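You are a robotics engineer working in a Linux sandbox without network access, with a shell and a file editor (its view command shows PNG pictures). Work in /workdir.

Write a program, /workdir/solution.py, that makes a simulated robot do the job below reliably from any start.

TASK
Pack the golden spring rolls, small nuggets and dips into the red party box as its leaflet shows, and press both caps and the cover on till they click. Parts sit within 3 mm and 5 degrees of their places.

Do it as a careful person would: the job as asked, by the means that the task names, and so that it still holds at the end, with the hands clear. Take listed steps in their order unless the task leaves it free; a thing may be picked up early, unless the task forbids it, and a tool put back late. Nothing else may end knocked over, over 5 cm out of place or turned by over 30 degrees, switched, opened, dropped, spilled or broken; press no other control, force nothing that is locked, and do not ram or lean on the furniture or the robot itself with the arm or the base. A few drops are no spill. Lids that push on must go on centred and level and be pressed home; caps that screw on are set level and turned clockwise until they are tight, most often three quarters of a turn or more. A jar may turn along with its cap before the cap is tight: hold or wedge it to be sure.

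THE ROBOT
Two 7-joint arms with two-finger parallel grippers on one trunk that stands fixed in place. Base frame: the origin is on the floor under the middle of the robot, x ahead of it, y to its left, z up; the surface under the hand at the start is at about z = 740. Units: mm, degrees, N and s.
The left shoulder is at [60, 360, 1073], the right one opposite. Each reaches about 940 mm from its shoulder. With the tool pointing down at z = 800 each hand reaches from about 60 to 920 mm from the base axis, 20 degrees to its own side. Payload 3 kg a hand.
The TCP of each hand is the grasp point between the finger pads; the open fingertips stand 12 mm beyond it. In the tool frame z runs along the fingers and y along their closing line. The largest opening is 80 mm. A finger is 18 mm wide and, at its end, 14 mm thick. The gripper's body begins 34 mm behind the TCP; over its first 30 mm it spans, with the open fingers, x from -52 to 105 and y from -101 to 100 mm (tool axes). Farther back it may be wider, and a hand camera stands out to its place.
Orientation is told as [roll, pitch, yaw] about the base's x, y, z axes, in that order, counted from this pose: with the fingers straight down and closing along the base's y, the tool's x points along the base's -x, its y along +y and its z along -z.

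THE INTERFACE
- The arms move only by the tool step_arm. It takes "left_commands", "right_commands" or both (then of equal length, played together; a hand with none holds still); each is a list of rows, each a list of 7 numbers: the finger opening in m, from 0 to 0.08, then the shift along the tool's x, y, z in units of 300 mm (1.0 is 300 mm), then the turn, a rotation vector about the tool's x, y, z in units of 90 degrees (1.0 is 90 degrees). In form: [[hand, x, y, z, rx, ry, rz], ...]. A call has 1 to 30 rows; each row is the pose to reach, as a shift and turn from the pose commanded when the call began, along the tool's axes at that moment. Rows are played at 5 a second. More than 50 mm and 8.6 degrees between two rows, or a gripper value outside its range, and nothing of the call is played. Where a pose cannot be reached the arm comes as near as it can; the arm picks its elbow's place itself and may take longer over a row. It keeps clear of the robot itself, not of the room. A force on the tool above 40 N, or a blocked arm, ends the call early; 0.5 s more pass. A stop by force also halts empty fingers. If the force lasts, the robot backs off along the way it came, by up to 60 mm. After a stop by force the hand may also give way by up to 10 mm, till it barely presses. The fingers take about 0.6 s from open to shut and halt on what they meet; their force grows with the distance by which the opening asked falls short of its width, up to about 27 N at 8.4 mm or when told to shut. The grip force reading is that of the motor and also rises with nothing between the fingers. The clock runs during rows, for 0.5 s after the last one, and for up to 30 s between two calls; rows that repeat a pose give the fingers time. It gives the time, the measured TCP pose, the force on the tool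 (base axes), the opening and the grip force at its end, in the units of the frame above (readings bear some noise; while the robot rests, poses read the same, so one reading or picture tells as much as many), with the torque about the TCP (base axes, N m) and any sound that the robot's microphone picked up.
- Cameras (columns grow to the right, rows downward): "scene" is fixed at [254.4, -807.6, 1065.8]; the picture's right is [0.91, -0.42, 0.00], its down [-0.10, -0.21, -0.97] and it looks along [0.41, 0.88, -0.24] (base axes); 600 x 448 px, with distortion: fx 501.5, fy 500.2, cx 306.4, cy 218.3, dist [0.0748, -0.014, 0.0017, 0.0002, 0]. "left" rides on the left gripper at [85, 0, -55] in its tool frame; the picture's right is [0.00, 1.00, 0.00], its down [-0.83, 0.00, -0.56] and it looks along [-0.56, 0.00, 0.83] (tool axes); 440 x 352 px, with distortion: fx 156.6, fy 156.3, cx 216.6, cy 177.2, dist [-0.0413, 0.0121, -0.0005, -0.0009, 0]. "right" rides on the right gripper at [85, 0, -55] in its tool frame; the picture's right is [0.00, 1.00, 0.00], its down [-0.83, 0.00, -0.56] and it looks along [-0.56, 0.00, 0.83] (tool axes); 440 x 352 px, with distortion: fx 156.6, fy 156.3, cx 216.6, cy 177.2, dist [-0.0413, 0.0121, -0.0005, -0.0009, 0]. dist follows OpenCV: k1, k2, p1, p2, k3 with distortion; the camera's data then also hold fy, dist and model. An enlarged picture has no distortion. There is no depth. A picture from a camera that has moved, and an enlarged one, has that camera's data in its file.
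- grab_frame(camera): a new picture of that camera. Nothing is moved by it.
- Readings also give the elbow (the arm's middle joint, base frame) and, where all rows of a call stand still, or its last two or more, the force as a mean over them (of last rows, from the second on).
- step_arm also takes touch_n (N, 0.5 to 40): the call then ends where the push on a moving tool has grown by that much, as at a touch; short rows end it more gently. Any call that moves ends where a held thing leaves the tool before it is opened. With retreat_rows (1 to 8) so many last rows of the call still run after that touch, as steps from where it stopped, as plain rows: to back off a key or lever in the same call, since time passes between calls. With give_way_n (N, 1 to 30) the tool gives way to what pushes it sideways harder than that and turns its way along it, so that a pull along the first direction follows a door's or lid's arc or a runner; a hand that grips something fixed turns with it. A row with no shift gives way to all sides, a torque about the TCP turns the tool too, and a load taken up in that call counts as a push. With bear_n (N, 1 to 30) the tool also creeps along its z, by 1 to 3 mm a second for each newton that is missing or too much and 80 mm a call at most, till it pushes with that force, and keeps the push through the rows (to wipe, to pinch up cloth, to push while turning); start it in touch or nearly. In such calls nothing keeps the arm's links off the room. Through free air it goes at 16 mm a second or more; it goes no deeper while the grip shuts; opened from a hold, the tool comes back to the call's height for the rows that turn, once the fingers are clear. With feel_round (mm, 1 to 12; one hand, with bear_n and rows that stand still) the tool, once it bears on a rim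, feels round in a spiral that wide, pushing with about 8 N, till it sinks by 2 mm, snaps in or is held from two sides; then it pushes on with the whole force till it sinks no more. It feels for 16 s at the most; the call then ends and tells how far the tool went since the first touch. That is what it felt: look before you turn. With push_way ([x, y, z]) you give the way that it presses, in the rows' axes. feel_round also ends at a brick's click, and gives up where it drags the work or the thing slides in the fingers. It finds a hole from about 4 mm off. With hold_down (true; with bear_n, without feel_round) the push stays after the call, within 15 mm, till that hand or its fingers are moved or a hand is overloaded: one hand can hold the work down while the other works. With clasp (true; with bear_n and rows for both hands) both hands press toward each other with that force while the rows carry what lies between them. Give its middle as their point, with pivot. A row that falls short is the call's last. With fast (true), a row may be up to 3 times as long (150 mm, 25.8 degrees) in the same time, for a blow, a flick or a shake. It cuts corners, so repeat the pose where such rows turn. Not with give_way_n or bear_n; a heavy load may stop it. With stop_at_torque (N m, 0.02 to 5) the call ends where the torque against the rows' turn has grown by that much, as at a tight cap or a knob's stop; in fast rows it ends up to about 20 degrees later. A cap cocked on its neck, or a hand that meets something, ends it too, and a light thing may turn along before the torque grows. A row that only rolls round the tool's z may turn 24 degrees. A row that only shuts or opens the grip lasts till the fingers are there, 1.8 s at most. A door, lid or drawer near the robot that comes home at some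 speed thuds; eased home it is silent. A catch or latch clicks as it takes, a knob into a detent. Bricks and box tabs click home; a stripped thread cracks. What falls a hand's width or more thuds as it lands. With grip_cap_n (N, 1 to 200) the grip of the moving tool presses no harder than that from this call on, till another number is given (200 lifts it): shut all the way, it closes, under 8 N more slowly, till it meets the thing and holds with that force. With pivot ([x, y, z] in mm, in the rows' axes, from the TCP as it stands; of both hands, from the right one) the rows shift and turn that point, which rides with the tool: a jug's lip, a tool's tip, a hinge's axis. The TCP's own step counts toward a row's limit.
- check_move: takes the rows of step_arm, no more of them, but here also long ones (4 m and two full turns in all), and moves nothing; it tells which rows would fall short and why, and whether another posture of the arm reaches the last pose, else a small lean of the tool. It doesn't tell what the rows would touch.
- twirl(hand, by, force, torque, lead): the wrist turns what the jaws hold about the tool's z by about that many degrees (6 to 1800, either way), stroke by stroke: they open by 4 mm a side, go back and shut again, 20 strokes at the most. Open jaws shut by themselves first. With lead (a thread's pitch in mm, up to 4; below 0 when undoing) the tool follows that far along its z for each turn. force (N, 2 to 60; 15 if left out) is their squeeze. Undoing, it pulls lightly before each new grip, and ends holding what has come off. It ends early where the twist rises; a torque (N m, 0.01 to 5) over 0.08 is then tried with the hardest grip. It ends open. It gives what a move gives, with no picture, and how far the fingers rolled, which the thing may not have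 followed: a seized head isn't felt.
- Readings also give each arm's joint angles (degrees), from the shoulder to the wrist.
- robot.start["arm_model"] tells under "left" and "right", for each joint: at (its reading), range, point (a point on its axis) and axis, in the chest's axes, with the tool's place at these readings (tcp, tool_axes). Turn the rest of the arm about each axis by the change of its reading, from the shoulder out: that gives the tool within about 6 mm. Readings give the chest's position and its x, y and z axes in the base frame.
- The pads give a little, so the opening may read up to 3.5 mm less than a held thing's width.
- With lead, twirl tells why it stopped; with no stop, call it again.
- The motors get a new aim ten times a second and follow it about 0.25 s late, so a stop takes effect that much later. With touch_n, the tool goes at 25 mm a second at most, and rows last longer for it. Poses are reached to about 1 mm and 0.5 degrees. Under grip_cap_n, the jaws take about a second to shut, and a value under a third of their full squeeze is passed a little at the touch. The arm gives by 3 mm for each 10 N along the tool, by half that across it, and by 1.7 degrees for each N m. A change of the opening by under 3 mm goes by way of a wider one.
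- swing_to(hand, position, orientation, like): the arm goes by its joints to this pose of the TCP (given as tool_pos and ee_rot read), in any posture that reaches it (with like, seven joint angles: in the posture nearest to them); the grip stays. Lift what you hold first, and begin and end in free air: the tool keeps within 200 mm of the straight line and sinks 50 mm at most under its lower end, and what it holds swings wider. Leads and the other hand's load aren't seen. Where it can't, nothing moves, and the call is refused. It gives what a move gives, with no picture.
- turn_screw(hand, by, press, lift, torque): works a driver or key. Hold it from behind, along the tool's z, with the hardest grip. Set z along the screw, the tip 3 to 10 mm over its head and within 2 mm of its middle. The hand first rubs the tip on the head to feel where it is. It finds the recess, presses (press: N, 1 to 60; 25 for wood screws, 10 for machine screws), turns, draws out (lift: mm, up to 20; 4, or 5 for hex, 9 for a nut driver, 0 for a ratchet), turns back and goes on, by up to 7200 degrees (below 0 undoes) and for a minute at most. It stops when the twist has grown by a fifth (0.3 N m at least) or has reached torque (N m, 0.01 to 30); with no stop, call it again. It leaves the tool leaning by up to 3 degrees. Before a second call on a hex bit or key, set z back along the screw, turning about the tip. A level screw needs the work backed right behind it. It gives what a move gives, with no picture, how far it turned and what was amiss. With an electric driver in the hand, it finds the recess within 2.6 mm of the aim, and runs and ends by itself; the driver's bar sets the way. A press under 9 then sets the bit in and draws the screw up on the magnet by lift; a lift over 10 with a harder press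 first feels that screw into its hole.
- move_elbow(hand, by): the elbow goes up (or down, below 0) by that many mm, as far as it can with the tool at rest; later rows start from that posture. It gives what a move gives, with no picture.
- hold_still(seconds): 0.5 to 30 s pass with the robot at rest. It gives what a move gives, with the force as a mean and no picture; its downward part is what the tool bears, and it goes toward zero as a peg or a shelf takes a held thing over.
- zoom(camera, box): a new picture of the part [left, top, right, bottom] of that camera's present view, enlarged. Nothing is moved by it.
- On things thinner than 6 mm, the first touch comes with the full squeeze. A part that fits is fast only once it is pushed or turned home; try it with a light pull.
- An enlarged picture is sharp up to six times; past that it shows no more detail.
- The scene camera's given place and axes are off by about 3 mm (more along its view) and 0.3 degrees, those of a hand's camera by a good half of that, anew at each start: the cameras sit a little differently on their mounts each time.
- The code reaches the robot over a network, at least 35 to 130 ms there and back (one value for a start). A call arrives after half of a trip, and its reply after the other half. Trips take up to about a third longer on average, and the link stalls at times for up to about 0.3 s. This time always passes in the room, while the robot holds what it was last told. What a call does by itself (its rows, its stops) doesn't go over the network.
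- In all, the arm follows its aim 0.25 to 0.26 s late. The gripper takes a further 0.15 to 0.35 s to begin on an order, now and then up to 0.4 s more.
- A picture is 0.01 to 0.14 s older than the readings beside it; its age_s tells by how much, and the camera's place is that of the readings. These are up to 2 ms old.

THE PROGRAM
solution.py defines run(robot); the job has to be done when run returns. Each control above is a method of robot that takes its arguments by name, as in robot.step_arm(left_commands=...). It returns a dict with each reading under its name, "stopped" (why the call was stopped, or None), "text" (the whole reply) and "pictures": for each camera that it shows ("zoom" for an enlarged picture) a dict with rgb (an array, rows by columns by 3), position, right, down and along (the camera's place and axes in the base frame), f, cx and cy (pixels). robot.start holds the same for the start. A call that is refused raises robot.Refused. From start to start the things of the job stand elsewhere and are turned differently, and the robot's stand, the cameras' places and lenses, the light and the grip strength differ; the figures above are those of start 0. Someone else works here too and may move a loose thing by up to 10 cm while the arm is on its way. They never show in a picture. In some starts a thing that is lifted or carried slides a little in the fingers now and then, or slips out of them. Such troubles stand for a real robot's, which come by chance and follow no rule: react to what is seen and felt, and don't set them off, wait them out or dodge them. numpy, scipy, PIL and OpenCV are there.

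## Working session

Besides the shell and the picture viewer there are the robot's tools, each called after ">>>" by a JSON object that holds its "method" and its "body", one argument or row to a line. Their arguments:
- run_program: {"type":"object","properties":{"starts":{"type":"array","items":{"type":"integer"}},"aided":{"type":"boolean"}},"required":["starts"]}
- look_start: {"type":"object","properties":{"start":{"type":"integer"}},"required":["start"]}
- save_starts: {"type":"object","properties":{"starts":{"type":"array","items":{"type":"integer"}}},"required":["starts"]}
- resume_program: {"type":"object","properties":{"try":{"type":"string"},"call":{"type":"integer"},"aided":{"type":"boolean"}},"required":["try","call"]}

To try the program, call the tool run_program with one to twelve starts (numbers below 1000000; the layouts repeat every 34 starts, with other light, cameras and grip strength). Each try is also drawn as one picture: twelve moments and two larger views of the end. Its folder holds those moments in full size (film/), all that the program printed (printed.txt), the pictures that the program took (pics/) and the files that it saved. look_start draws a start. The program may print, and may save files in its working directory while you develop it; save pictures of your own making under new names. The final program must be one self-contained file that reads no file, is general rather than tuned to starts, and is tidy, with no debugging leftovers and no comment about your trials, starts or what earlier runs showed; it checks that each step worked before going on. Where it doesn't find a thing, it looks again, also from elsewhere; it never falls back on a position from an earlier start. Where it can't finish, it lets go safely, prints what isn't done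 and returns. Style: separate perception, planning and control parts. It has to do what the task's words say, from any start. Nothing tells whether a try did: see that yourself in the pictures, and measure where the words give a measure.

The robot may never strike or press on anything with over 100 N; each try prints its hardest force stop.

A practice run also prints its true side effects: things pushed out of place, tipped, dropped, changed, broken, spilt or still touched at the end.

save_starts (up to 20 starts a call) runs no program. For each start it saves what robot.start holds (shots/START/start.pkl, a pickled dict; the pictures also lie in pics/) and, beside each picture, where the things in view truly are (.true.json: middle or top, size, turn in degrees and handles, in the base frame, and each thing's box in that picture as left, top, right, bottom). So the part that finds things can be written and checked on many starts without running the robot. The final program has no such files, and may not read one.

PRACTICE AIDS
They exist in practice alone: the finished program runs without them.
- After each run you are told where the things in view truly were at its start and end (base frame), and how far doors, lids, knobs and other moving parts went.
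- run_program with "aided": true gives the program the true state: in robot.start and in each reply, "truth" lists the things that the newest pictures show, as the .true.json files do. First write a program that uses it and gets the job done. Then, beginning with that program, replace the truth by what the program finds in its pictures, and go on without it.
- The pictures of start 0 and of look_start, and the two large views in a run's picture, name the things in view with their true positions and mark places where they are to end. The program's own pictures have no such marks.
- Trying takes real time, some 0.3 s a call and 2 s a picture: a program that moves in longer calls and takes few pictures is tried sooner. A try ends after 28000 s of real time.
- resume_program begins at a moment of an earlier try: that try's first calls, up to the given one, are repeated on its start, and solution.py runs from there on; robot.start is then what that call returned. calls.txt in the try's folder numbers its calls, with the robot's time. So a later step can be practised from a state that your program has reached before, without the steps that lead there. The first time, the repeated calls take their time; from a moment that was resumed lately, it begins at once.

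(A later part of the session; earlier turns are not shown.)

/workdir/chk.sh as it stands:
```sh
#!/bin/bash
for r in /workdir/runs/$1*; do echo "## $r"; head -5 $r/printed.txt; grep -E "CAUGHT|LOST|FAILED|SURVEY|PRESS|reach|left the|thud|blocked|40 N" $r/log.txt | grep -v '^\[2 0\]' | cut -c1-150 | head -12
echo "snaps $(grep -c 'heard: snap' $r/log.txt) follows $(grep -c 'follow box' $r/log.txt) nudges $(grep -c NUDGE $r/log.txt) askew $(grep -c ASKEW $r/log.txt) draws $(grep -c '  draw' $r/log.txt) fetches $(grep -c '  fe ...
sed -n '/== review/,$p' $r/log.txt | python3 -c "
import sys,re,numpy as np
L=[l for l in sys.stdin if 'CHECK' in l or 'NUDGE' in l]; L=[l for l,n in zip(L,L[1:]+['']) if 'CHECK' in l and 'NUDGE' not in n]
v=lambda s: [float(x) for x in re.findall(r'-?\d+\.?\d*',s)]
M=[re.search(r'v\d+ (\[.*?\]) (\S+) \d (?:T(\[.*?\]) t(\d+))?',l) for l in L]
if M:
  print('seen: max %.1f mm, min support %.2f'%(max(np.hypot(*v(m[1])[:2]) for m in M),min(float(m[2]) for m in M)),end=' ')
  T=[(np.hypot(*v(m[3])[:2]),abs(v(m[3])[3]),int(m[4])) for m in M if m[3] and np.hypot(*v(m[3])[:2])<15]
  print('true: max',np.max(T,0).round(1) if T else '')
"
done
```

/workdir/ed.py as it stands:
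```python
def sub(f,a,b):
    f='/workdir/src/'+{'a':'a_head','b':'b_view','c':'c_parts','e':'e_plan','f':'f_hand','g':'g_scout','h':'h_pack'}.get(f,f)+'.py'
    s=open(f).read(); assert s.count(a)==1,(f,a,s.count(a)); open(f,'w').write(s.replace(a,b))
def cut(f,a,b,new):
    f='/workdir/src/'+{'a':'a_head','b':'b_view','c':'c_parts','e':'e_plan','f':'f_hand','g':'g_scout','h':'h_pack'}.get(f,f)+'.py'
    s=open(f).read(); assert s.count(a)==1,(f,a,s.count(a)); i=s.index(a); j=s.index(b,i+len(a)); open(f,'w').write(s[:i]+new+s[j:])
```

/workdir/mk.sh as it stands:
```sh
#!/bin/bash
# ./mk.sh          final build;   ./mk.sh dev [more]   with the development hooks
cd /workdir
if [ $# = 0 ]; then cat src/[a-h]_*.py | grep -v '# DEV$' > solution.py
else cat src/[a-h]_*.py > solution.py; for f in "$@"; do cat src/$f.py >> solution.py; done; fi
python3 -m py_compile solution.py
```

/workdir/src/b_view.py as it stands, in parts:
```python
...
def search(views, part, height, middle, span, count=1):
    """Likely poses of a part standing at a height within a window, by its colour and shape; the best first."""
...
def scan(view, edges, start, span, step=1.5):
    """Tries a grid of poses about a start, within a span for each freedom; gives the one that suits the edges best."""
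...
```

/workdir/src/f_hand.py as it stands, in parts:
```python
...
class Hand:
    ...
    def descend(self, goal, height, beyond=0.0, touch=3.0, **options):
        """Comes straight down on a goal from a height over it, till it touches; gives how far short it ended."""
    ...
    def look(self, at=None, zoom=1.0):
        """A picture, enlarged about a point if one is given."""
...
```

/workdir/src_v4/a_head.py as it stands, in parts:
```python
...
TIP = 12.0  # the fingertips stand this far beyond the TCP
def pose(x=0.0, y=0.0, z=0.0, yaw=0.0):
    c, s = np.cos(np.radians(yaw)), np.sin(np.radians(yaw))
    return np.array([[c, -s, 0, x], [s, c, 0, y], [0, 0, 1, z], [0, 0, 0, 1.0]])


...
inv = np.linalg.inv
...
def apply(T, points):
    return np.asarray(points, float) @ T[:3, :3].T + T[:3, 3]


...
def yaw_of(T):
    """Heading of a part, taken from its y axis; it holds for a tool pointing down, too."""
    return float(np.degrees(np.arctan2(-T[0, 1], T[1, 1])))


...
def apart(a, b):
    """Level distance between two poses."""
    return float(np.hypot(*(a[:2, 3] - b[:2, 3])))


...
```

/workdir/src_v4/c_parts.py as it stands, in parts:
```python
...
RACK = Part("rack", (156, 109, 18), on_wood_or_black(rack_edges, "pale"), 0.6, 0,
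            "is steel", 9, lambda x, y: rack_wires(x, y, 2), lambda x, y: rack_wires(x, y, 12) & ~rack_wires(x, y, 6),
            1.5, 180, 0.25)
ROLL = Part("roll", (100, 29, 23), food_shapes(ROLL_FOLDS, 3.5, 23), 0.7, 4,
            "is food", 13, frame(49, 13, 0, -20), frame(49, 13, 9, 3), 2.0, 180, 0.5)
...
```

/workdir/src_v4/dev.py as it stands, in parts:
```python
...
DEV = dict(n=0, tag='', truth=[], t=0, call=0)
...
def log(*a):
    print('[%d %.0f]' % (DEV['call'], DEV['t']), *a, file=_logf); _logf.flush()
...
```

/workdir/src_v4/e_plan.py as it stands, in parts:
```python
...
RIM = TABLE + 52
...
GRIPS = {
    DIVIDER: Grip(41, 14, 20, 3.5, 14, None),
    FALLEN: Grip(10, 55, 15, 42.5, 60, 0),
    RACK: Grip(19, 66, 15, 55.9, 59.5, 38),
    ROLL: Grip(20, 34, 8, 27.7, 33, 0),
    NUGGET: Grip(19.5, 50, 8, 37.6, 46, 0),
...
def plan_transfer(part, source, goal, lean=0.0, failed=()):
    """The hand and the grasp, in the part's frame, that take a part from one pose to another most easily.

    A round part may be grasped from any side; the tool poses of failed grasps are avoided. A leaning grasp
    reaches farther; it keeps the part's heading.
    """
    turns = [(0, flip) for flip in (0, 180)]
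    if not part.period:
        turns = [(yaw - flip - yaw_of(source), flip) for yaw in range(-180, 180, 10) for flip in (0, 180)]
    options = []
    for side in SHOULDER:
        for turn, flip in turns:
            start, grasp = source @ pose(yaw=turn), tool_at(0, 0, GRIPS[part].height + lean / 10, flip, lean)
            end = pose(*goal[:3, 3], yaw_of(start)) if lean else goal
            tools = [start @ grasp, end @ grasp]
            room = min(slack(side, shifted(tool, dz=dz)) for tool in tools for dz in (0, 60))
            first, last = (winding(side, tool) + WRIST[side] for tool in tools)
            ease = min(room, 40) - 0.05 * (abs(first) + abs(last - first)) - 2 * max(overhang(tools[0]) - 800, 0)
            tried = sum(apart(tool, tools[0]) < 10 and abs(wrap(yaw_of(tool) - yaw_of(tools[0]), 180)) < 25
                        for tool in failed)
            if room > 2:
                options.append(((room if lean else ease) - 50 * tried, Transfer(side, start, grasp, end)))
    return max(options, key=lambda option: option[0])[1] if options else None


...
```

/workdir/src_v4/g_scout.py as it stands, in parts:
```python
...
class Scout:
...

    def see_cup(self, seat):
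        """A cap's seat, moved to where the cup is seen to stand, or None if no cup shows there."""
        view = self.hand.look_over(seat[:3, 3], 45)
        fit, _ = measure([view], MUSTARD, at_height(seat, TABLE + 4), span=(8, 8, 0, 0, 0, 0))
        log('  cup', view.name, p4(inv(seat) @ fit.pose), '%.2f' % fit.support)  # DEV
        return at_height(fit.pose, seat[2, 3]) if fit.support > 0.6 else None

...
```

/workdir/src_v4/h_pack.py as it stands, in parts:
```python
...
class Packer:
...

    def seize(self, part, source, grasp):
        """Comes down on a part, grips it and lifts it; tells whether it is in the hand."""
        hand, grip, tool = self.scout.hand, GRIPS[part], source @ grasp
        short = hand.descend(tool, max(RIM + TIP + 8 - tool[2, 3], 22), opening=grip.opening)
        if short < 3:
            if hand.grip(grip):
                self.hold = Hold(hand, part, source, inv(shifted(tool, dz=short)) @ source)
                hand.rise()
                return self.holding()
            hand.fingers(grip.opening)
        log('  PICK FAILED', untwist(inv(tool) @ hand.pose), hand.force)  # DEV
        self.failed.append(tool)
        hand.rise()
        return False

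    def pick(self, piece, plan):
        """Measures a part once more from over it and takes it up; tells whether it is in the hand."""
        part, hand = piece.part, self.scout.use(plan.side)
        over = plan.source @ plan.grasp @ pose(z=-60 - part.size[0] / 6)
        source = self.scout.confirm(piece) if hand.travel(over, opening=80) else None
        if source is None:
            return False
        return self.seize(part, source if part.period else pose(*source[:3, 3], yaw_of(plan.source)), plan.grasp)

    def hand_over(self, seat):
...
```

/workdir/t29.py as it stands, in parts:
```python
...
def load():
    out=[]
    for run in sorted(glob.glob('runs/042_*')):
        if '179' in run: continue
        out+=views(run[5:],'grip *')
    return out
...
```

```bash
cd /workdir && python3 - <<'EOF'
from ed import *
sub('g','''    def see_cup(self, seat):''','''    def is_centred(self, part, shape, where):
        """Whether a long part that has just been gripped still lies at a pose, and was not moved along its length."""
        DEV['tag'] = 'grip ' + part.name  # DEV
        view = self.hand.look()
        slip = scan(view, shape(apply(inv(where), view.eye)), where, (part.size[0] / 2 - 5, 0, 0, 0, 0, 0))[0]
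        log('  centred', view.name, '%.1f' % slip)  # DEV
        return abs(slip) < 5

    def see_cup(self, seat):''')
sub('h','''    def seize(self, part, source, grasp):
        """Comes down on a part, grips it and lifts it; tells whether it is in the hand."""
        hand, grip, tool = self.scout.hand, GRIPS[part], source @ grasp
        short = hand.descend(tool, max(RIM + TIP + 8 - tool[2, 3], 22), opening=grip.opening)
        if short < 3:
            if hand.grip(grip):
''','''    def seize(self, part, source, grasp, shape=None):
        """Comes down on a part, grips it and lifts it; tells whether it is in the hand.

        Given its shape, the grasp is checked in a picture, unless the part was found at the same spot before.
        """
        hand, grip, tool = self.scout.hand, GRIPS[part], source @ grasp
        sure = shape is None or any(apart(tool, other) < 3 for other in self.failed)
        short = hand.descend(tool, max(RIM + TIP + 8 - tool[2, 3], 22), opening=grip.opening)
        if short < 3:
            if hand.grip(grip) and (sure or self.scout.is_centred(part, shape, source)):
''')
sub('h','''        return self.seize(part, source if part.period else pose(*source[:3, 3], yaw_of(plan.source)), plan.grasp)
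''','''        if not part.period:
            source = pose(*source[:3, 3], yaw_of(plan.source))
        return self.seize(part, source, plan.grasp, piece.shape if part in (RACK, ROLL) else None)
''')
EOF
./mk.sh dev; ls runs/034_start23; head -30 runs/034_start23/calls.txt | cut -c1-220; grep -n -i "force\|stop" runs/034_start23/calls.txt | grep -v "as was asked" | cut -c1-250 | head
```

```text
calls.txt
film
film.png
pics
printed.txt
solution.py
1 0.1 s grab_frame
2 0.1 s grab_frame
3 3.1 s step_arm
4 4.2 s swing_to
5 6.4 s step_arm
6 6.4 s zoom
7 8.8 s step_arm
8 8.9 s zoom
9 12.5 s step_arm
10 13.4 s swing_to
11 17.3 s step_arm
12 17.4 s zoom
13 19.8 s step_arm
14 19.8 s zoom
15 23.0 s step_arm
16 23.1 s zoom
17 25.4 s step_arm
18 25.5 s zoom
19 31.4 s step_arm
20 31.4 s grab_frame
21 35.5 s step_arm
22 36.3 s swing_to
23 40.7 s step_arm
24 40.7 s grab_frame
25 42.9 s step_arm
26 42.9 s grab_frame
27 45.1 s step_arm
28 45.2 s grab_frame
29 48.8 s step_arm
30 48.8 s grab_frame
```

>>> {"method": "run_program", "body": {
  "starts": [179,393,256,384,348,385,23,25],
  "aided": true
}}

```text
start 179: the program ran to its end; ended at 1444 s after 825 calls; force stops 0; side effects: none; picture: runs/050_start179/film.png
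truly, at the start (base frame, mm): party box middle [586.0, 119.0, 766.0], turned -88.0 degrees; gold divider middle [586.0, 342.0, 768.0], turned -79.0 degrees; gold divider middle [592.0, 313.0, 768.0], turned -79.0 degrees; roll rack middle [771.0, 205.0, 749.0], turned -6.0 degrees; golden spring roll middle [506.0, -143.0, 755.0], turned 2.0 degrees; golden spring roll middle [508.0, -191.0, 755.0], turned -3.0 degrees; golden spring roll middle [505.0, -239.0, 755.0], turned 1.0 degrees; golden spring roll middle [507.0, -287.0, 755.0], turned -4.0 degrees; small nugget middle [604.0, -152.0, 754.0], turned 7.0 degrees; small nugget middle [603.0, -216.0, 754.0], turned -11.0 degrees; small nugget middle [603.0, -280.0, 754.0], turned 3.0 degrees; small nugget middle [672.0, -153.0, 754.0], turned -7.0 degrees; small nugget middle [671.0, -217.0, 754.0], turned 11.0 degrees; small nugget middle [671.0, -281.0, 754.0], turned -4.0 degrees; chili dip cup middle [755.0, 76.0, 756.0], turned -75.0 degrees; mustard dip cup middle [764.0, -66.0, 756.0], turned -76.0 degrees
truly, at the end (base frame, mm): party box middle [585.0, 119.0, 766.0], turned -88.0 degrees; gold divider middle [585.0, 151.0, 766.0], turned -88.0 degrees; gold divider middle [587.0, 37.0, 766.0], turned -88.0 degrees; roll rack middle [583.0, 210.0, 753.0], turned -88.0 degrees; golden spring roll middle [601.0, 212.0, 763.0], turned -88.0 degrees; golden spring roll middle [564.0, 211.0, 763.0], turned -88.0 degrees; golden spring roll middle [640.0, 213.0, 763.0], turned -88.0 degrees; golden spring roll middle [525.0, 209.0, 763.0], turned -88.0 degrees; small nugget middle [644.0, 68.0, 754.0], turned 1.0 degrees; small nugget middle [586.0, 122.0, 754.0], turned 2.0 degrees; small nugget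 middle [531.0, 65.0, 754.0], turned 2.0 degrees; small nugget middle [587.0, 66.0, 754.0], turned 2.0 degrees; small nugget middle [643.0, 123.0, 754.0], turned 2.0 degrees; small nugget middle [528.0, 121.0, 754.0], turned 2.0 degrees; dip cup cap middle [632.0, 4.0, 775.0], turned -39.0 degrees; dip cup cap middle [547.0, 1.0, 775.0], turned 9.0 degrees

start 393: the program ran to its end; ended at 1527 s after 833 calls; force stops 0; side effects: none; picture: runs/050_start393/film.png
truly, at the start (base frame, mm): party box middle [560.0, 106.0, 766.0], turned -94.0 degrees; gold divider middle [644.0, 333.0, 768.0], turned -88.0 degrees; gold divider middle [645.0, 303.0, 768.0], turned -88.0 degrees; roll rack middle [740.0, 187.0, 749.0], turned 5.0 degrees; golden spring roll middle [609.0, -134.0, 755.0], turned 0.0 degrees; golden spring roll middle [610.0, -182.0, 755.0], turned -5.0 degrees; golden spring roll middle [604.0, -230.0, 755.0], turned -1.0 degrees; golden spring roll middle [605.0, -278.0, 755.0], turned -6.0 degrees; small nugget middle [707.0, -147.0, 754.0], turned 5.0 degrees; small nugget middle [703.0, -211.0, 754.0], turned -13.0 degrees; small nugget middle [700.0, -275.0, 754.0], turned 1.0 degrees; small nugget middle [774.0, -151.0, 754.0], turned -9.0 degrees; small nugget middle [771.0, -215.0, 754.0], turned 9.0 degrees; small nugget middle [768.0, -278.0, 754.0], turned -6.0 degrees; chili dip cup middle [785.0, 51.0, 756.0], turned -77.0 degrees; mustard dip cup middle [739.0, -30.0, 756.0], turned -68.0 degrees
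truly, at the end (base frame, mm): party box middle [560.0, 105.0, 766.0], turned -93.0 degrees; gold divider middle [562.0, 137.0, 766.0], turned -93.0 degrees; gold divider middle [556.0, 23.0, 766.0], turned -93.0 degrees; roll rack middle [565.0, 196.0, 753.0], turned 87.0 degrees; golden spring roll middle [509.0, 200.0, 763.0], turned -93.0 degrees; golden spring roll middle [584.0, 196.0, 763.0], turned -93.0 degrees; golden spring roll middle [546.0, 197.0, 763.0], turned -93.0 degrees; golden spring roll middle [622.0, 193.0, 763.0], turned -93.0 degrees; small nugget middle [560.0, 107.0, 754.0], turned -4.0 degrees; small nugget middle [557.0, 53.0, 754.0], turned -3.0 degrees; small nugget middle [614.0, 50.0, 754.0], turned -2.0 degrees; small nugget middle [502.0, 56.0, 754.0], turned -4.0 degrees; small nugget middle [617.0, 105.0, 754.0], turned -3.0 degrees; small nugget middle [504.0, 110.0, 754.0], turned -2.0 degrees; dip cup cap middle [596.0, -15.0, 775.0], turned -56.0 degrees; dip cup cap middle [512.0, -10.0, 775.0], turned -21.0 degrees

start 256: the program ran to its end; ended at 1555 s after 871 calls; force stops 0; side effects: none; picture: runs/050_start256/film.png
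truly, at the start (base frame, mm): party box middle [560.0, 87.0, 766.0], turned -88.0 degrees; gold divider middle [718.0, 351.0, 768.0], turned -88.0 degrees; gold divider middle [718.0, 321.0, 768.0], turned -88.0 degrees; roll rack middle [749.0, 187.0, 749.0], turned -14.0 degrees; golden spring roll middle [558.0, -140.0, 755.0], turned -8.0 degrees; golden spring roll middle [551.0, -188.0, 755.0], turned -13.0 degrees; golden spring roll middle [539.0, -234.0, 755.0], turned -9.0 degrees; golden spring roll middle [533.0, -282.0, 755.0], turned -14.0 degrees; small nugget middle [652.0, -167.0, 754.0], turned -3.0 degrees; small nugget middle [640.0, -230.0, 754.0], turned -21.0 degrees; small nugget middle [627.0, -292.0, 754.0], turned -7.0 degrees; small nugget middle [719.0, -180.0, 754.0], turned -17.0 degrees; small nugget middle [707.0, -243.0, 754.0], turned 1.0 degrees; small nugget middle [694.0, -306.0, 754.0], turned -14.0 degrees; chili dip cup middle [761.0, 42.0, 756.0], turned -103.0 degrees; mustard dip cup middle [785.0, -35.0, 756.0], turned -86.0 degrees
truly, at the end (base frame, mm): party box middle [558.0, 84.0, 766.0], turned -88.0 degrees; gold divider middle [560.0, 3.0, 766.0], turned -88.0 degrees; gold divider middle [557.0, 116.0, 766.0], turned -88.0 degrees; roll rack middle [556.0, 176.0, 753.0], turned -89.0 degrees; golden spring roll middle [613.0, 178.0, 763.0], turned -88.0 degrees; golden spring roll middle [537.0, 175.0, 763.0], turned -88.0 degrees; golden spring roll middle [575.0, 178.0, 763.0], turned -88.0 degrees; golden spring roll middle [499.0, 174.0, 763.0], turned -89.0 degrees; small nugget middle [560.0, 32.0, 754.0], turned 1.0 degrees; small nugget middle [503.0, 31.0, 754.0], turned 2.0 degrees; small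 nugget middle [616.0, 34.0, 754.0], turned 2.0 degrees; small nugget middle [502.0, 85.0, 754.0], turned 2.0 degrees; small nugget middle [616.0, 88.0, 754.0], turned 2.0 degrees; small nugget middle [558.0, 86.0, 754.0], turned 3.0 degrees; dip cup cap middle [604.0, -30.0, 775.0], turned -51.0 degrees; dip cup cap middle [520.0, -34.0, 775.0], turned -134.0 degrees

start 384: the program ran to its end; ended at 1335 s after 779 calls; force stops 0; side effects: none; picture: runs/050_start384/film.png
truly, at the start (base frame, mm): party box middle [555.0, 116.0, 766.0], turned -84.0 degrees; gold divider middle [602.0, 337.0, 768.0], turned -91.0 degrees; gold divider middle [602.0, 307.0, 768.0], turned -91.0 degrees; roll rack middle [771.0, 222.0, 749.0], turned -5.0 degrees; golden spring roll middle [554.0, -125.0, 755.0], turned 2.0 degrees; golden spring roll middle [556.0, -173.0, 755.0], turned -3.0 degrees; golden spring roll middle [552.0, -221.0, 755.0], turned 1.0 degrees; golden spring roll middle [553.0, -269.0, 755.0], turned -4.0 degrees; small nugget middle [651.0, -135.0, 754.0], turned 7.0 degrees; small nugget middle [650.0, -199.0, 754.0], turned -11.0 degrees; small nugget middle [649.0, -263.0, 754.0], turned 3.0 degrees; small nugget middle [719.0, -137.0, 754.0], turned -7.0 degrees; small nugget middle [718.0, -201.0, 754.0], turned 11.0 degrees; small nugget middle [717.0, -265.0, 754.0], turned -4.0 degrees; chili dip cup middle [789.0, 67.0, 756.0], turned -98.0 degrees; mustard dip cup middle [712.0, 10.0, 756.0], turned -107.0 degrees
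truly, at the end (base frame, mm): party box middle [553.0, 117.0, 766.0], turned -84.0 degrees; gold divider middle [561.0, 35.0, 766.0], turned -84.0 degrees; gold divider middle [550.0, 148.0, 766.0], turned -84.0 degrees; roll rack middle [542.0, 209.0, 753.0], turned -84.0 degrees; golden spring roll middle [524.0, 206.0, 763.0], turned -84.0 degrees; golden spring roll middle [599.0, 214.0, 763.0], turned -83.0 degrees; golden spring roll middle [486.0, 202.0, 763.0], turned -84.0 degrees; golden spring roll middle [561.0, 210.0, 763.0], turned -84.0 degrees; small nugget middle [609.0, 127.0, 754.0], turned 5.0 degrees; small nugget middle [503.0, 57.0, 754.0], turned 7.0 degrees; small nugget middle [616.0, 70.0, 754.0], turned 7.0 degrees; small nugget middle [554.0, 118.0, 754.0], turned 7.0 degrees; small nugget middle [559.0, 63.0, 754.0], turned 7.0 degrees; small nugget middle [497.0, 112.0, 754.0], turned 8.0 degrees; dip cup cap middle [608.0, 6.0, 775.0], turned -68.0 degrees; dip cup cap middle [524.0, -4.0, 775.0], turned -163.0 degrees

start 348: the program ran to its end; ended at 1620 s after 898 calls; force stops 0; side effects: none; picture: runs/050_start348/film.png
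truly, at the start (base frame, mm): party box middle [604.0, 123.0, 766.0], turned -89.0 degrees; gold divider middle [640.0, 337.0, 768.0], turned -90.0 degrees; gold divider middle [640.0, 307.0, 768.0], turned -90.0 degrees; roll rack middle [774.0, 206.0, 749.0], turned 2.0 degrees; golden spring roll middle [569.0, -128.0, 755.0], turned 6.0 degrees; golden spring roll middle [575.0, -176.0, 755.0], turned 1.0 degrees; golden spring roll middle [575.0, -224.0, 755.0], turned 5.0 degrees; golden spring roll middle [580.0, -272.0, 755.0], turned 0.0 degrees; small nugget middle [667.0, -130.0, 754.0], turned 11.0 degrees; small nugget middle [671.0, -194.0, 754.0], turned -7.0 degrees; small nugget middle [675.0, -258.0, 754.0], turned 7.0 degrees; small nugget middle [735.0, -126.0, 754.0], turned -3.0 degrees; small nugget middle [739.0, -190.0, 754.0], turned 15.0 degrees; small nugget middle [743.0, -254.0, 754.0], turned 0.0 degrees; chili dip cup middle [785.0, 53.0, 756.0], turned -104.0 degrees; mustard dip cup middle [737.0, -20.0, 756.0], turned -92.0 degrees
truly, at the end (base frame, mm): party box middle [602.0, 122.0, 766.0], turned -89.0 degrees; gold divider middle [602.0, 154.0, 766.0], turned -89.0 degrees; gold divider middle [603.0, 39.0, 766.0], turned -89.0 degrees; roll rack middle [601.0, 213.0, 753.0], turned 91.0 degrees; golden spring roll middle [620.0, 214.0, 763.0], turned -88.0 degrees; golden spring roll middle [544.0, 214.0, 763.0], turned -88.0 degrees; golden spring roll middle [658.0, 216.0, 763.0], turned -88.0 degrees; golden spring roll middle [582.0, 213.0, 763.0], turned -88.0 degrees; small nugget middle [659.0, 125.0, 754.0], turned 0.0 degrees; small nugget middle [604.0, 69.0, 754.0], turned 1.0 degrees; small nugget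 middle [602.0, 124.0, 754.0], turned 3.0 degrees; small nugget middle [545.0, 124.0, 754.0], turned 1.0 degrees; small nugget middle [661.0, 69.0, 754.0], turned 2.0 degrees; small nugget middle [548.0, 68.0, 754.0], turned 3.0 degrees; dip cup cap middle [647.0, 7.0, 775.0], turned -64.0 degrees; dip cup cap middle [562.0, 4.0, 775.0], turned 6.0 degrees

start 385: the program ran to its end; ended at 1922 s after 1074 calls; force stops 0; side effects: none; picture: runs/050_start385/film.png
truly, at the start (base frame, mm): party box middle [553.0, 116.0, 766.0], turned -91.0 degrees; gold divider middle [574.0, 341.0, 768.0], turned -91.0 degrees; gold divider middle [574.0, 311.0, 768.0], turned -91.0 degrees; roll rack middle [728.0, 182.0, 749.0], turned -9.0 degrees; golden spring roll middle [570.0, -123.0, 755.0], turned 5.0 degrees; golden spring roll middle [575.0, -170.0, 755.0], turned 0.0 degrees; golden spring roll middle [574.0, -219.0, 755.0], turned 4.0 degrees; golden spring roll middle [579.0, -266.0, 755.0], turned -1.0 degrees; small nugget middle [669.0, -127.0, 754.0], turned 10.0 degrees; small nugget middle [671.0, -191.0, 754.0], turned -8.0 degrees; small nugget middle [673.0, -255.0, 754.0], turned 6.0 degrees; small nugget middle [737.0, -124.0, 754.0], turned -4.0 degrees; small nugget middle [739.0, -188.0, 754.0], turned 14.0 degrees; small nugget middle [741.0, -252.0, 754.0], turned -1.0 degrees; chili dip cup middle [779.0, 50.0, 756.0], turned -77.0 degrees; mustard dip cup middle [699.0, 37.0, 756.0], turned -67.0 degrees
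truly, at the end (base frame, mm): party box middle [554.0, 116.0, 766.0], turned -91.0 degrees; gold divider middle [555.0, 148.0, 766.0], turned -91.0 degrees; gold divider middle [552.0, 34.0, 766.0], turned -91.0 degrees; roll rack middle [556.0, 209.0, 753.0], turned -91.0 degrees; golden spring roll middle [575.0, 208.0, 763.0], turned -91.0 degrees; golden spring roll middle [536.0, 210.0, 763.0], turned -91.0 degrees; golden spring roll middle [612.0, 208.0, 763.0], turned -91.0 degrees; golden spring roll middle [498.0, 208.0, 763.0], turned -91.0 degrees; small nugget middle [612.0, 119.0, 754.0], turned -2.0 degrees; small nugget middle [610.0, 63.0, 754.0], turned 0.0 degrees; small nugget middle [554.0, 64.0, 754.0], turned 0.0 degrees; small nugget middle [497.0, 120.0, 754.0], turned 0.0 degrees; small nugget middle [554.0, 118.0, 754.0], turned 0.0 degrees; small nugget middle [497.0, 64.0, 754.0], turned 1.0 degrees; dip cup cap middle [596.0, -1.0, 775.0], turned -48.0 degrees; dip cup cap middle [510.0, 0.0, 775.0], turned -18.0 degrees

start 23: the program ran to its end; ended at 1579 s after 906 calls; force stops 0; side effects: none; picture: runs/050_start23/film.png
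truly, at the start (base frame, mm): party box middle [587.0, 113.0, 766.0], turned -93.0 degrees; gold divider middle [570.0, 337.0, 768.0], turned -98.0 degrees; gold divider middle [566.0, 307.0, 768.0], turned -98.0 degrees; roll rack middle [760.0, 201.0, 749.0], turned 0.0 degrees; golden spring roll middle [581.0, -114.0, 755.0], turned 2.0 degrees; golden spring roll middle [583.0, -162.0, 755.0], turned -3.0 degrees; golden spring roll middle [579.0, -210.0, 755.0], turned 1.0 degrees; golden spring roll middle [581.0, -258.0, 755.0], turned -4.0 degrees; small nugget middle [679.0, -124.0, 754.0], turned 7.0 degrees; small nugget middle [677.0, -188.0, 754.0], turned -11.0 degrees; small nugget middle [676.0, -252.0, 754.0], turned 3.0 degrees; small nugget middle [747.0, -125.0, 754.0], turned -7.0 degrees; small nugget middle [745.0, -189.0, 754.0], turned 11.0 degrees; small nugget middle [744.0, -253.0, 754.0], turned -4.0 degrees; chili dip cup middle [787.0, 72.0, 756.0], turned -72.0 degrees; mustard dip cup middle [802.0, -12.0, 756.0], turned -106.0 degrees
truly, at the end (base frame, mm): party box middle [591.0, 113.0, 766.0], turned -93.0 degrees; gold divider middle [587.0, 31.0, 766.0], turned -93.0 degrees; gold divider middle [592.0, 145.0, 766.0], turned -93.0 degrees; roll rack middle [596.0, 204.0, 753.0], turned -93.0 degrees; golden spring roll middle [653.0, 202.0, 763.0], turned -93.0 degrees; golden spring roll middle [577.0, 205.0, 763.0], turned -93.0 degrees; golden spring roll middle [614.0, 204.0, 763.0], turned -93.0 degrees; golden spring roll middle [539.0, 209.0, 763.0], turned -93.0 degrees; small nugget middle [648.0, 114.0, 754.0], turned -4.0 degrees; small nugget middle [591.0, 116.0, 754.0], turned -3.0 degrees; small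 nugget middle [588.0, 61.0, 754.0], turned -2.0 degrees; small nugget middle [536.0, 118.0, 754.0], turned -2.0 degrees; small nugget middle [646.0, 57.0, 754.0], turned -2.0 degrees; small nugget middle [533.0, 63.0, 754.0], turned -1.0 degrees; dip cup cap middle [542.0, -1.0, 775.0], turned 3.0 degrees; dip cup cap middle [627.0, -6.0, 775.0], turned -47.0 degrees

start 25: the program ran to its end; ended at 1185 s after 650 calls; force stops 0; side effects: none; picture: runs/050_start25/film.png
truly, at the start (base frame, mm): party box middle [584.0, 112.0, 766.0], turned -100.0 degrees; gold divider middle [595.0, 344.0, 768.0], turned -86.0 degrees; gold divider middle [597.0, 314.0, 768.0], turned -86.0 degrees; roll rack middle [780.0, 190.0, 749.0], turned 0.0 degrees; golden spring roll middle [502.0, -154.0, 755.0], turned 15.0 degrees; golden spring roll middle [515.0, -200.0, 755.0], turned 10.0 degrees; golden spring roll middle [522.0, -248.0, 755.0], turned 14.0 degrees; golden spring roll middle [534.0, -294.0, 755.0], turned 9.0 degrees; small nugget middle [600.0, -142.0, 754.0], turned 20.0 degrees; small nugget middle [613.0, -205.0, 754.0], turned 2.0 degrees; small nugget middle [626.0, -267.0, 754.0], turned 16.0 degrees; small nugget middle [666.0, -128.0, 754.0], turned 6.0 degrees; small nugget middle [679.0, -191.0, 754.0], turned 24.0 degrees; small nugget middle [692.0, -253.0, 754.0], turned 9.0 degrees; chili dip cup middle [805.0, 69.0, 756.0], turned -88.0 degrees; mustard dip cup middle [809.0, -37.0, 756.0], turned -79.0 degrees
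truly, at the end (base frame, mm): party box middle [584.0, 110.0, 766.0], turned -100.0 degrees; gold divider middle [569.0, 30.0, 766.0], turned -100.0 degrees; gold divider middle [589.0, 142.0, 766.0], turned -100.0 degrees; roll rack middle [599.0, 201.0, 753.0], turned -100.0 degrees; golden spring roll middle [656.0, 191.0, 763.0], turned -100.0 degrees; golden spring roll middle [581.0, 204.0, 763.0], turned -100.0 degrees; golden spring roll middle [618.0, 198.0, 763.0], turned -100.0 degrees; golden spring roll middle [543.0, 211.0, 763.0], turned -100.0 degrees; small nugget middle [631.0, 48.0, 754.0], turned -11.0 degrees; small nugget middle [519.0, 68.0, 754.0], turned -9.0 degrees; small nugget middle [640.0, 103.0, 754.0], turned -9.0 degrees; small nugget middle [575.0, 59.0, 754.0], turned -9.0 degrees; small nugget middle [584.0, 113.0, 754.0], turned -9.0 degrees; small nugget middle [529.0, 123.0, 754.0], turned -9.0 degrees; chili dip cup middle [606.0, -202.0, 792.0], turned -88.0 degrees; mustard dip cup middle [607.0, -215.0, 760.0], turned -84.0 degrees
Stopped: no chili dip was found
Not done: the chili dip at (117, -42) in the box is not packed.
Not done: the cap at (117, 42) in the box is not packed.
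Not done: the cap at (117, -42) in the box is not packed.
Not done: the cover at (0, 0) in the box is not packed.
```

```bash
cd /workdir && ./chk.sh 050; grep -h centred runs/050_*/log.txt | awk '{print $5}' | sort -n | uniq -c | tr '\n' ' '; sed -n '/== mustard/,$p' runs/050_start25/log.txt | sed 's/  */ /g' | cut -c1-200 | head -90
```

```text
## /workdir/runs/050_start179
snaps 3 follows 1 nudges 12 askew 0 draws 0 fetches 1 arounds 1
seen: max 1.5 mm, min support 0.85 true: max [1.4 0.6 0. ]
## /workdir/runs/050_start23
snaps 3 follows 1 nudges 8 askew 2 draws 3 fetches 3 arounds 6
seen: max 1.1 mm, min support 0.86 true: max [1.7 1.8 0. ]
## /workdir/runs/050_start25
Stopped: no chili dip was found
Not done: the chili dip at (117, -42) in the box is not packed.
Not done: the cap at (117, 42) in the box is not packed.
Not done: the cap at (117, -42) in the box is not packed.
Not done: the cover at (0, 0) in the box is not packed.
[536 978]    ! ['stopped in row 2 (right hand): the held thing left the tool; the commanded pose is now the measured one']
[537 980]   LOST 0.0 [604.6 -10.9 860.5  46.1]
[537 980]   PUT FAILED False [604.6 -10.9 860.5  46.1]
[572 1047] SURVEY
[600 1096] SURVEY
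[628 1145] SURVEY
snaps 0 follows 3 nudges 5 askew 1 draws 0 fetches 2 arounds 2
## /workdir/runs/050_start256
[838 1498]   LOST 0.0 [687.7 481.3 860.6   1. ]
snaps 3 follows 1 nudges 12 askew 3 draws 1 fetches 2 arounds 4
seen: max 1.3 mm, min support 0.85 true: max [1.3 1.6 0. ]
## /workdir/runs/050_start348
snaps 3 follows 1 nudges 14 askew 1 draws 1 fetches 2 arounds 3
seen: max 1.8 mm, min support 0.83 true: max [1.5 2.  0. ]
## /workdir/runs/050_start384
snaps 3 follows 1 nudges 9 askew 0 draws 0 fetches 1 arounds 1
seen: max 1.4 mm, min support 0.84 true: max [2.3 1.7 0. ]
## /workdir/runs/050_start385
snaps 3 follows 1 nudges 24 askew 1 draws 1 fetches 2 arounds 3
seen: max 2.0 mm, min support 0.84 true: max [1.3 1.6 0. ]
## /workdir/runs/050_start393
snaps 3 follows 1 nudges 8 askew 1 draws 2 fetches 2 arounds 4
seen: max 1.2 mm, min support 0.81 true: max [1.6 1.2 0. ]
      4 -3.0       2 -1.5      30 0.0       4 1.5 [498 906] == mustard dip (116.9, 42.5, 4, 146, 7)
[498 906] sightings mustard dip [(0.97, 808.0, -41.0)]
[500 912] close mustard dip v101 0.94 [809. -37.1 739.5 -0. ] 1.00 0 T[ 0. 0.1 0.5 -0. ] t0
[500 912] plan None
[500 912] fetch right [809. -37.1 739.5 20. ] [ 605.8 -202.8 744. 20. ] [ 0. 0. 37. -15.7 0. 179.3]
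[503 920] over z 739.1 0.09
[503 920] over v102 [809.2 -36.9 740. -0. ] 0.99 T[-0.2 -0.1 0. -0. ] t0 alone 0.97 [ 0.4 0.3 0. -0. ]
[507 928] descend [-0.2 -0.3 0.5 0.1 -0.1 -0.3] [ 0.2 -0.3 -0.2]
[508 930] gap 49.5 [-0.6 0.3 1.1]
[517 946] ! ['stopped in row 22 (right hand): TOUCH no']
[517 946] descend [ 0.3 0.4 -0.2 -0.2 0.1 -0.1] [-0.5 -0.6 0.4]
[518 948] let go 53.6 [ 0.1 -0.1 0.6]
[523 958] around mustard dip [[606.2, -204.8]]
[525 960] close mustard dip v104 0.95 [ 606.8 -203.4 743.3 -0. ] 1.00 0 T[ 0.2 0.4 0.7 -0. ] t0
[525 960] plan ('right', array([ 606.8, -203.4, 779.3, 20. ]), array([605. , -12.6, 780. , 46. ]))
[527 962] over z 743.3 0.15
[527 962] over v105 [ 606.7 -203.5 744. -0. ] 0.93 T[ 0.3 0.5 0. -0. ] t0 alone 0.76 [-0.3 -0.2 0. -0. ]
[533 972] descend [ 0.2 -0.1 -0.2 0.1 -0.1 -0.2] [0. 0.6 0.2]
[534 975] gap 49.5 [ 0. 0. -0.4]
[536 978] ! ['stopped in row 2 (right hand): the held thing left the tool; the commanded pose is now the measured one']
[537 980] LOST 0.0 [604.6 -10.9 860.5 46.1]
[537 980] PUT FAILED False [604.6 -10.9 860.5 46.1]
[539 984] box v106 [-0.2 0.5 0. -0.1] 0.99 0.99 [0.8 0.5 0.4] T[-0. 0.1 0. 0.1] t0
[540 984] CHECK v107 [-1.1 0.5 0. -0. ] 0.53 0 T[-144.2 -142.1 0. 0. ] t0
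[540 984] == chili dip (116.9, -42.5, 4, 214, 7)
[540 984] sightings chili dip [(0.93, 803.5, 68.5)]
[544 995] close chili dip v108 0.90 [804.3 68.8 740. -0. ] 1.00 0 T[ 0.7 0.2 0. -0. ] t0
[544 995] plan None
[544 995] fetch left [804.3 68.8 740. 160. ] [ 605.8 -202.8 744. 160. ] [ 0. 0. 37. 0. 10. 0.]
[547 1003] over z 739.5 0.09
[547 1003] over v109 [804.7 69. 740. -0. ] 1.00 T[ 0.3 0. 0. -0. ] t0 alone 1.00 [ 0.3 0.1 0. -0. ]
[552 1012] descend [ 0.2 -0.1 -0.2 0.1 0.1 -0.1] [ 0.1 0.1 -0.4]
[553 1015] gap 49.9 [-0.7 -0.3 -0.5]
[562 1029] ! ['stopped in row 11 (left hand): TOUCH now']
[562 1029] descend [ 5.6 -0.4 -31.7 -0. 0.2 0.2] [ 0. -0.9 2.1]
[563 1030] let go 53.3 [0.3 0.8 0. ]
[570 1044] around chili dip [[604.6, -206.4]]
[572 1047] close chili dip v111 0.52 [ 609.1 -195.5 740.3 -0. ] 0.34 0 T[-3.1 -6.5 35.7 -0. ] t0
[572 1047] SURVEY
[588 1073] follow box v118 [-0.4 -0.4 0. -0. ] 0.94 [0.8 0.5 0.3] T[0.3 0.5 0. 0.1] t0
[588 1073] sightings chili dip [(0.82, 616.0, -185.0), (0.54, 673.0, 247.0), (0.48, 548.5, 268.0), (0.4, 659.5, 479.5)]
[592 1082] close chili dip v119 0.71 [ 608.6 -205.3 743.3 -0. ] 0.32 0 T[-2.6 3.3 32.7 -0. ] t0
[600 1096] SURVEY
[618 1127] follow box v129 [0.1 0.3 0. 0. ] 0.93 [0.8 0.5 0.3] T[0.3 0.2 0. 0.1] t0
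[618 1127] sightings chili dip [(0.5, 500.5, -29.0), (0.5, 583.0, -42.5), (0.5, 632.5, -44.0), (0.49, 536.5, -33.5)]
[628 1145] SURVEY
[644 1171] follow box v140 [-0.1 0.1 0. -0. ] 0.93 [0.8 0.5 0.3] T[0.4 0.1 0. 0.1] t0
[644 1171] sightings chili dip [(0.82, 616.0, -191.0)]
[648 1181] close chili dip v141 0.70 [ 608. -201.3 747.4 -0. ] 0.33 0 T[-2. -0.7 28.6 -0. ] t0
```

View /workdir/runs/050_start25/film.png

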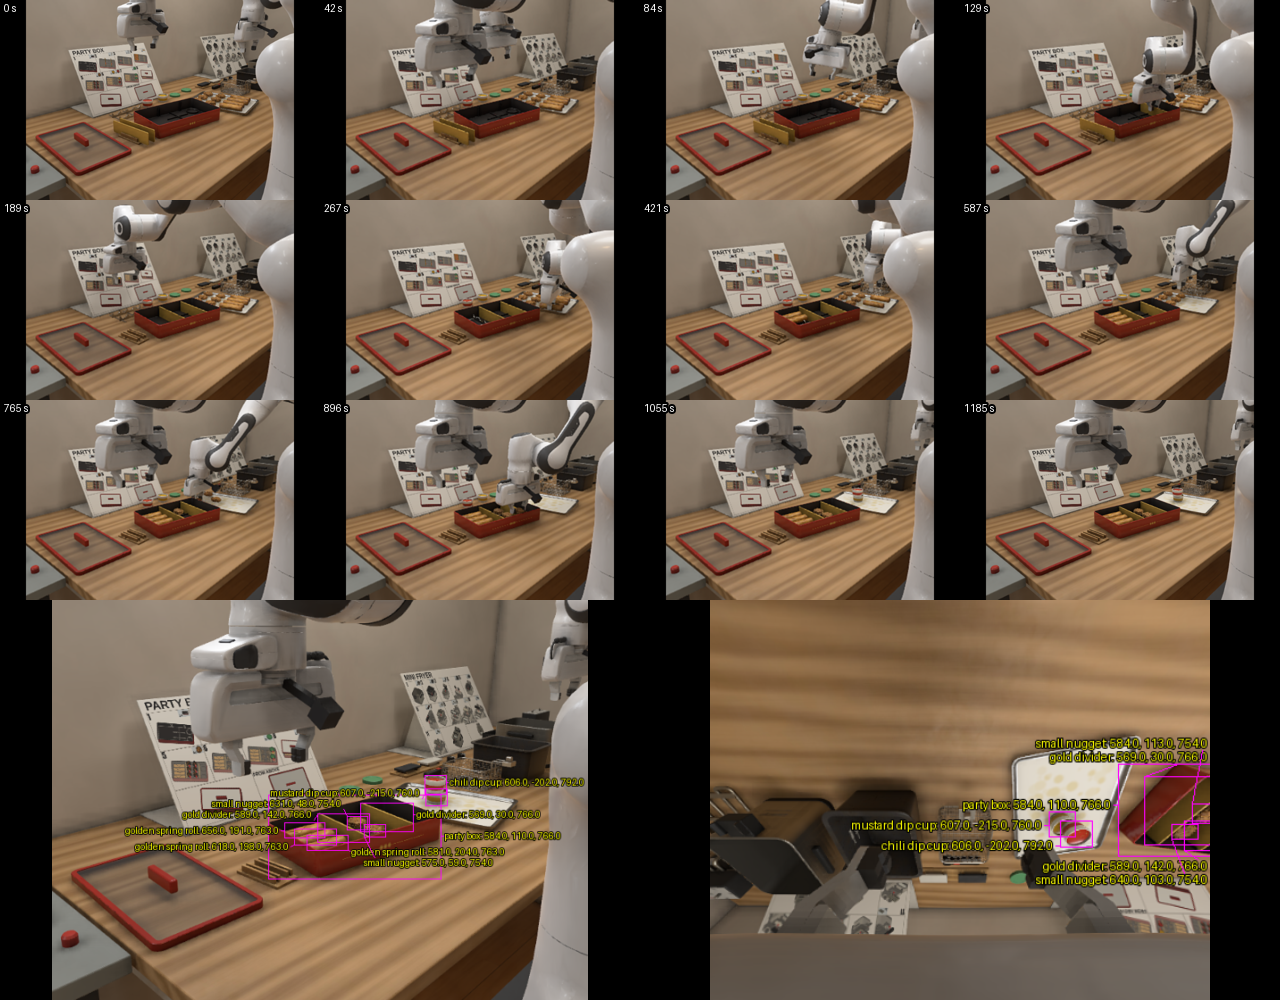

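```bash
cd /workdir && for f in runs/0[2-5]*/log.txt; do awk -v F=$f '/==/{p=$4" "$5} /left the tool|LOST|thud/{print substr(F,6,14), p, $0}' $f; done | sed 's/  */ /g; s/; the commanded pose is now the measured one//' | cut -c1-150 | grep -v "^03[5-9]\|^04" | head -70
python3 - <<'EOF'
import glob,re,collections,numpy as np,pickle,os
R=collections.defaultdict(list)
for f in glob.glob('/workdir/runs/0[2-5]*/log.txt'):
    for l in open(f):
        m=re.search(r'CHECK (v\d+) (\[.*?\]) (\S+) (\d)',l)
        if m:
            tag=pickle.load(open(os.path.dirname(f)+'/'+m[1]+'.pkl','rb'))['tag'] if os.path.exists(os.path.dirname(f)+'/'+m[1]+'.pkl') else '?'
            R[tag].append((float(m[3]),int(m[4]),f[14:27]+m[1]))
for k,v in R.items():
    s=np.array([x[0] for x in v]); n=np.array([x[1] for x in v])
    print(k,len(v),'support pct',np.percentile(s,[0,1,5,50]).round(2),'no sighting',(n==0).sum(),[ (x[0],x[2]) for x in v if x[1]==0][:6], 'low',sorted((x[0],x[1],x[2]) for x in v)[:4])
EOF
```

```text
028_start105/l roll (-91.9, [288 551] ! ['stopped in row 1 (right hand): the held thing left the tool']
028_start108/l cover (0, [769 1383] ! ['stopped in row 2 (left hand): the held thing left the tool']
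028_start108/l cover (0, [769 1383] LOST 0.0 [680. 479.4 860.8 0.6]
029_start34/lo divider (82, [67 121] LOST 0.0 [571.7 19.7 859.7 8.6]
029_start37/lo divider (82, [64 116] LOST 0.0 [579.8 18.1 860.4 0.2]
029_start37/lo divider (-32, [114 215] LOST 0.1 [568.2 232.2 860.7 -2.1]
029_start43/lo divider (82, [63 121] LOST 0.0 [588.4 37.1 860.1 1.6]
029_start43/lo divider (-32, [136 285] LOST 0.3 [583.8 265.3 860.7 7.1]
029_start46/lo divider (82, [63 119] LOST 0.0 [597.1 261.8 860.4 3.6]
029_start46/lo divider (-32, [109 202] LOST 0.2 [578.6 145.3 858.6 7.9]
029_start49/lo divider (82, [70 135] LOST 0.2 [570.4 -62.9 857.2 -0.1]
029_start49/lo divider (-32, [173 334] LOST 0.0 [614.7 103.9 861.3 0.7]
029_start50/lo divider (82, [63 120] LOST 0.0 [579.1 12.1 859. 3.7]
029_start50/lo divider (-32, [188 388] LOST 0.1 [570.2 127.4 859.7 3.3]
030_start35/lo divider (82, [67 119] LOST 0.0 [608.9 47.8 860.8 1.3]
030_start35/lo divider (-32, [135 258] LOST 0.0 [608.4 199.6 860.7 1.4]
030_start35/lo divider (-32, [173 344] LOST 0.0 [612.6 5. 967.5 179.9]
030_start38/lo divider (82, [65 117] LOST 0.0 [685.9 239.4 859.8 -0.7]
030_start41/lo divider (82, [62 120] LOST 0.0 [601.2 139.7 860.7 9.4]
030_start41/lo divider (82, [93 197] ! ['stopped in row 3 (left hand): the held thing left the tool']
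030_start41/lo divider (82, [94 198] LOST 16.2 [ 619.6 218. 860.2 -165.9]
030_start41/lo divider (-32, [160 342] LOST 0.0 [560. 146.6 860.3 15.3]
030_start44/lo divider (82, [63 112] LOST 0.4 [568.4 68.8 859.6 5.7]
030_start44/lo divider (-32, [127 242] LOST 0.0 [577. 242.2 861. 2.6]
030_start49/lo divider (82, [73 138] LOST 0.0 [666.8 169.3 860.1 0.9]
030_start49/lo divider (-32, [129 229] LOST 0.1 [636.9 145.6 860. 0.4]
030_start50/lo divider (82, [62 118] LOST 0.3 [580.4 15.1 859.2 3.8]
030_start52/lo divider (82, [64 123] LOST 0.0 [624.2 130.9 858.6 1.5]
030_start52/lo divider (-32, [579 1140] LOST 0.0 [672.4 295.8 859. -0.8]
031_start34/lo divider (82, [65 120] LOST 0.0 [566.2 21.1 863.7 8. ]
031_start34/lo divider (-32, [137 263] LOST 0.0 [550.9 167.7 860.4 4.6]
031_start35/lo divider (82, [66 120] LOST 0.3 [611.2 50.6 861.7 1.5]
031_start35/lo divider (-32, [128 247] LOST 0.0 [607.6 198.3 859.9 1. ]
031_start36/lo divider (82, [63 116] LOST 0.1 [564.2 35. 858.3 2.1]
031_start36/lo divider (-32, [141 272] LOST 0.1 [568.1 226. 858.9 -2.5]
031_start37/lo divider (82, [60 112] LOST 0.1 [564.7 195.9 859.5 -2.7]
031_start38/lo divider (82, [67 121] LOST 0.0 [690. 270.4 861.2 -0.4]
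031_start38/lo divider (-32, [119 208] LOST 0.0 [630.5 166.1 860.4 0.7]
031_start39/lo divider (82, [61 117] LOST 0.0 [598.7 111.2 862.2 -3.8]
031_start39/lo divider (-32, [113 239] LOST 0.0 [634.6 250.5 859.9 -3.1]
031_start40/lo divider (82, [66 125] LOST 0.1 [603.5 138.3 858.5 -3.5]
031_start40/lo divider (-32, [126 254] LOST 0.0 [603.4 213.5 858.4 -3.6]
031_start41/lo divider (82, [60 118] LOST 0.0 [601.3 151.4 859.9 9.6]
031_start41/lo divider (-32, [134 282] LOST 0.1 [558.7 145.2 860.5 15.6]
032_start34/lo divider (-32, [89 159] LOST 0.0 [550.7 166.2 859.3 4.3]
032_start35/lo divider (-32, [86 157] LOST 0.0 [607.2 199.3 857.3 0.8]
032_start38/lo divider (-32, [93 164] LOST 0.1 [630.8 167.3 861.2 0.2]
032_start42/lo divider (-32, [90 163] LOST 0.0 [611.7 185.2 859.6 0.4]
032_start45/lo divider (-32, [84 156] LOST 0.0 [560.8 222.9 859.6 -1.2]
032_start47/lo divider (-32, [87 157] LOST 0.0 [578.1 218. 858.3 -3.5]
033_start145/l mustard dip [524 929] ! ['stopped in row 3 (right hand): the held thing left the tool']
033_start155/l cover (0, [905 1645] ! ['stopped in row 4 (left hand): the held thing left the tool']
033_start155/l cover (0, [906 1646] LOST 0.0 [748.4 468.8 857.7 1.7]
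050_start25/lo mustard dip [536 978] ! ['stopped in row 2 (right hand): the held thing left the tool']
050_start25/lo mustard dip [537 980] LOST 0.0 [604.6 -10.9 860.5 46.1]
050_start256/l cover (0, [838 1498] LOST 0.0 [687.7 481.3 860.6 1. ]
check divider 107 support pct [0.19 0.22 0.24 1.  ] no sighting 15 [(0.24, '030_start50/lv023'), (0.19, '030_start50/lv025'), (0.24, '030_start50/lv027'), (0.27, '031_start36/lv022'), (0.25, '031_start36/lv024'), (0.26, '031_start36/lv026')] low [(0.19, 0, '030_start50/lv025'), (0.22, 0, '029_start43/lv025'), (0.22, 0, '029_start43/lv027'), (0.23, 0, '029_start50/lv027')]
check rack 34 support pct [0.86 0.86 0.87 0.9 ] no sighting 34 [(0.89, '033_start152/v035'), (0.89, '033_start152/v037'), (0.92, '050_start256/v036'), (0.86, '033_start155/v040'), (0.87, '033_start155/v042'), (0.91, '050_start393/v038')] low [(0.86, 0, '033_start145/v034'), (0.86, 0, '033_start155/v040'), (0.87, 0, '033_start155/v042'), (0.88, 0, '033_start138/v045')]
check roll 356 support pct [0.67 0.69 0.93 0.96] no sighting 0 [] low [(0.67, 1, '025_start70/lv032'), (0.67, 1, '025_start70/lv036'), (0.68, 1, '025_start70/lv022'), (0.69, 1, '025_start70/lv024')]
check nugget 355 support pct [0.81 0.82 0.83 0.87] no sighting 0 [] low [(0.81, 1, '033_start155/v158'), (0.81, 1, '050_start393/v151'), (0.82, 1, '028_start105/v079'), (0.82, 1, '028_start105/v081')]
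check mustard dip 27 support pct [0.53 0.65 1.   1.  ] no sighting 1 [(0.53, '050_start25/lv107')] low [(0.53, 0, '050_start25/lv107'), (1.0, 1, '028_start102/v109'), (1.0, 1, '028_start102/v111'), (1.0, 1, '028_start102/v113')]
check chili dip 25 support pct [1. 1. 1. 1.] no sighting 0 [] low [(1.0, 1, '028_start102/v118'), (1.0, 1, '028_start105/v108'), (1.0, 1, '028_start108/v114'), (1.0, 1, '028_start111/v113')]
check cap 126 support pct [1. 1. 1. 1.] no sighting 0 [] low [(1.0, 1, '026_start75/lv035'), (1.0, 1, '028_start102/v123'), (1.0, 1, '028_start102/v135'), (1.0, 1, '028_start102/v137')]
check cover 24 support pct [0.66 0.69 0.81 0.92] no sighting 0 [] low [(0.66, 1, '033_start145/v151'), (0.81, 1, '033_start140/v161'), (0.82, 1, '028_start111/v169'), (0.82, 1, '033_start138/v167')]
```

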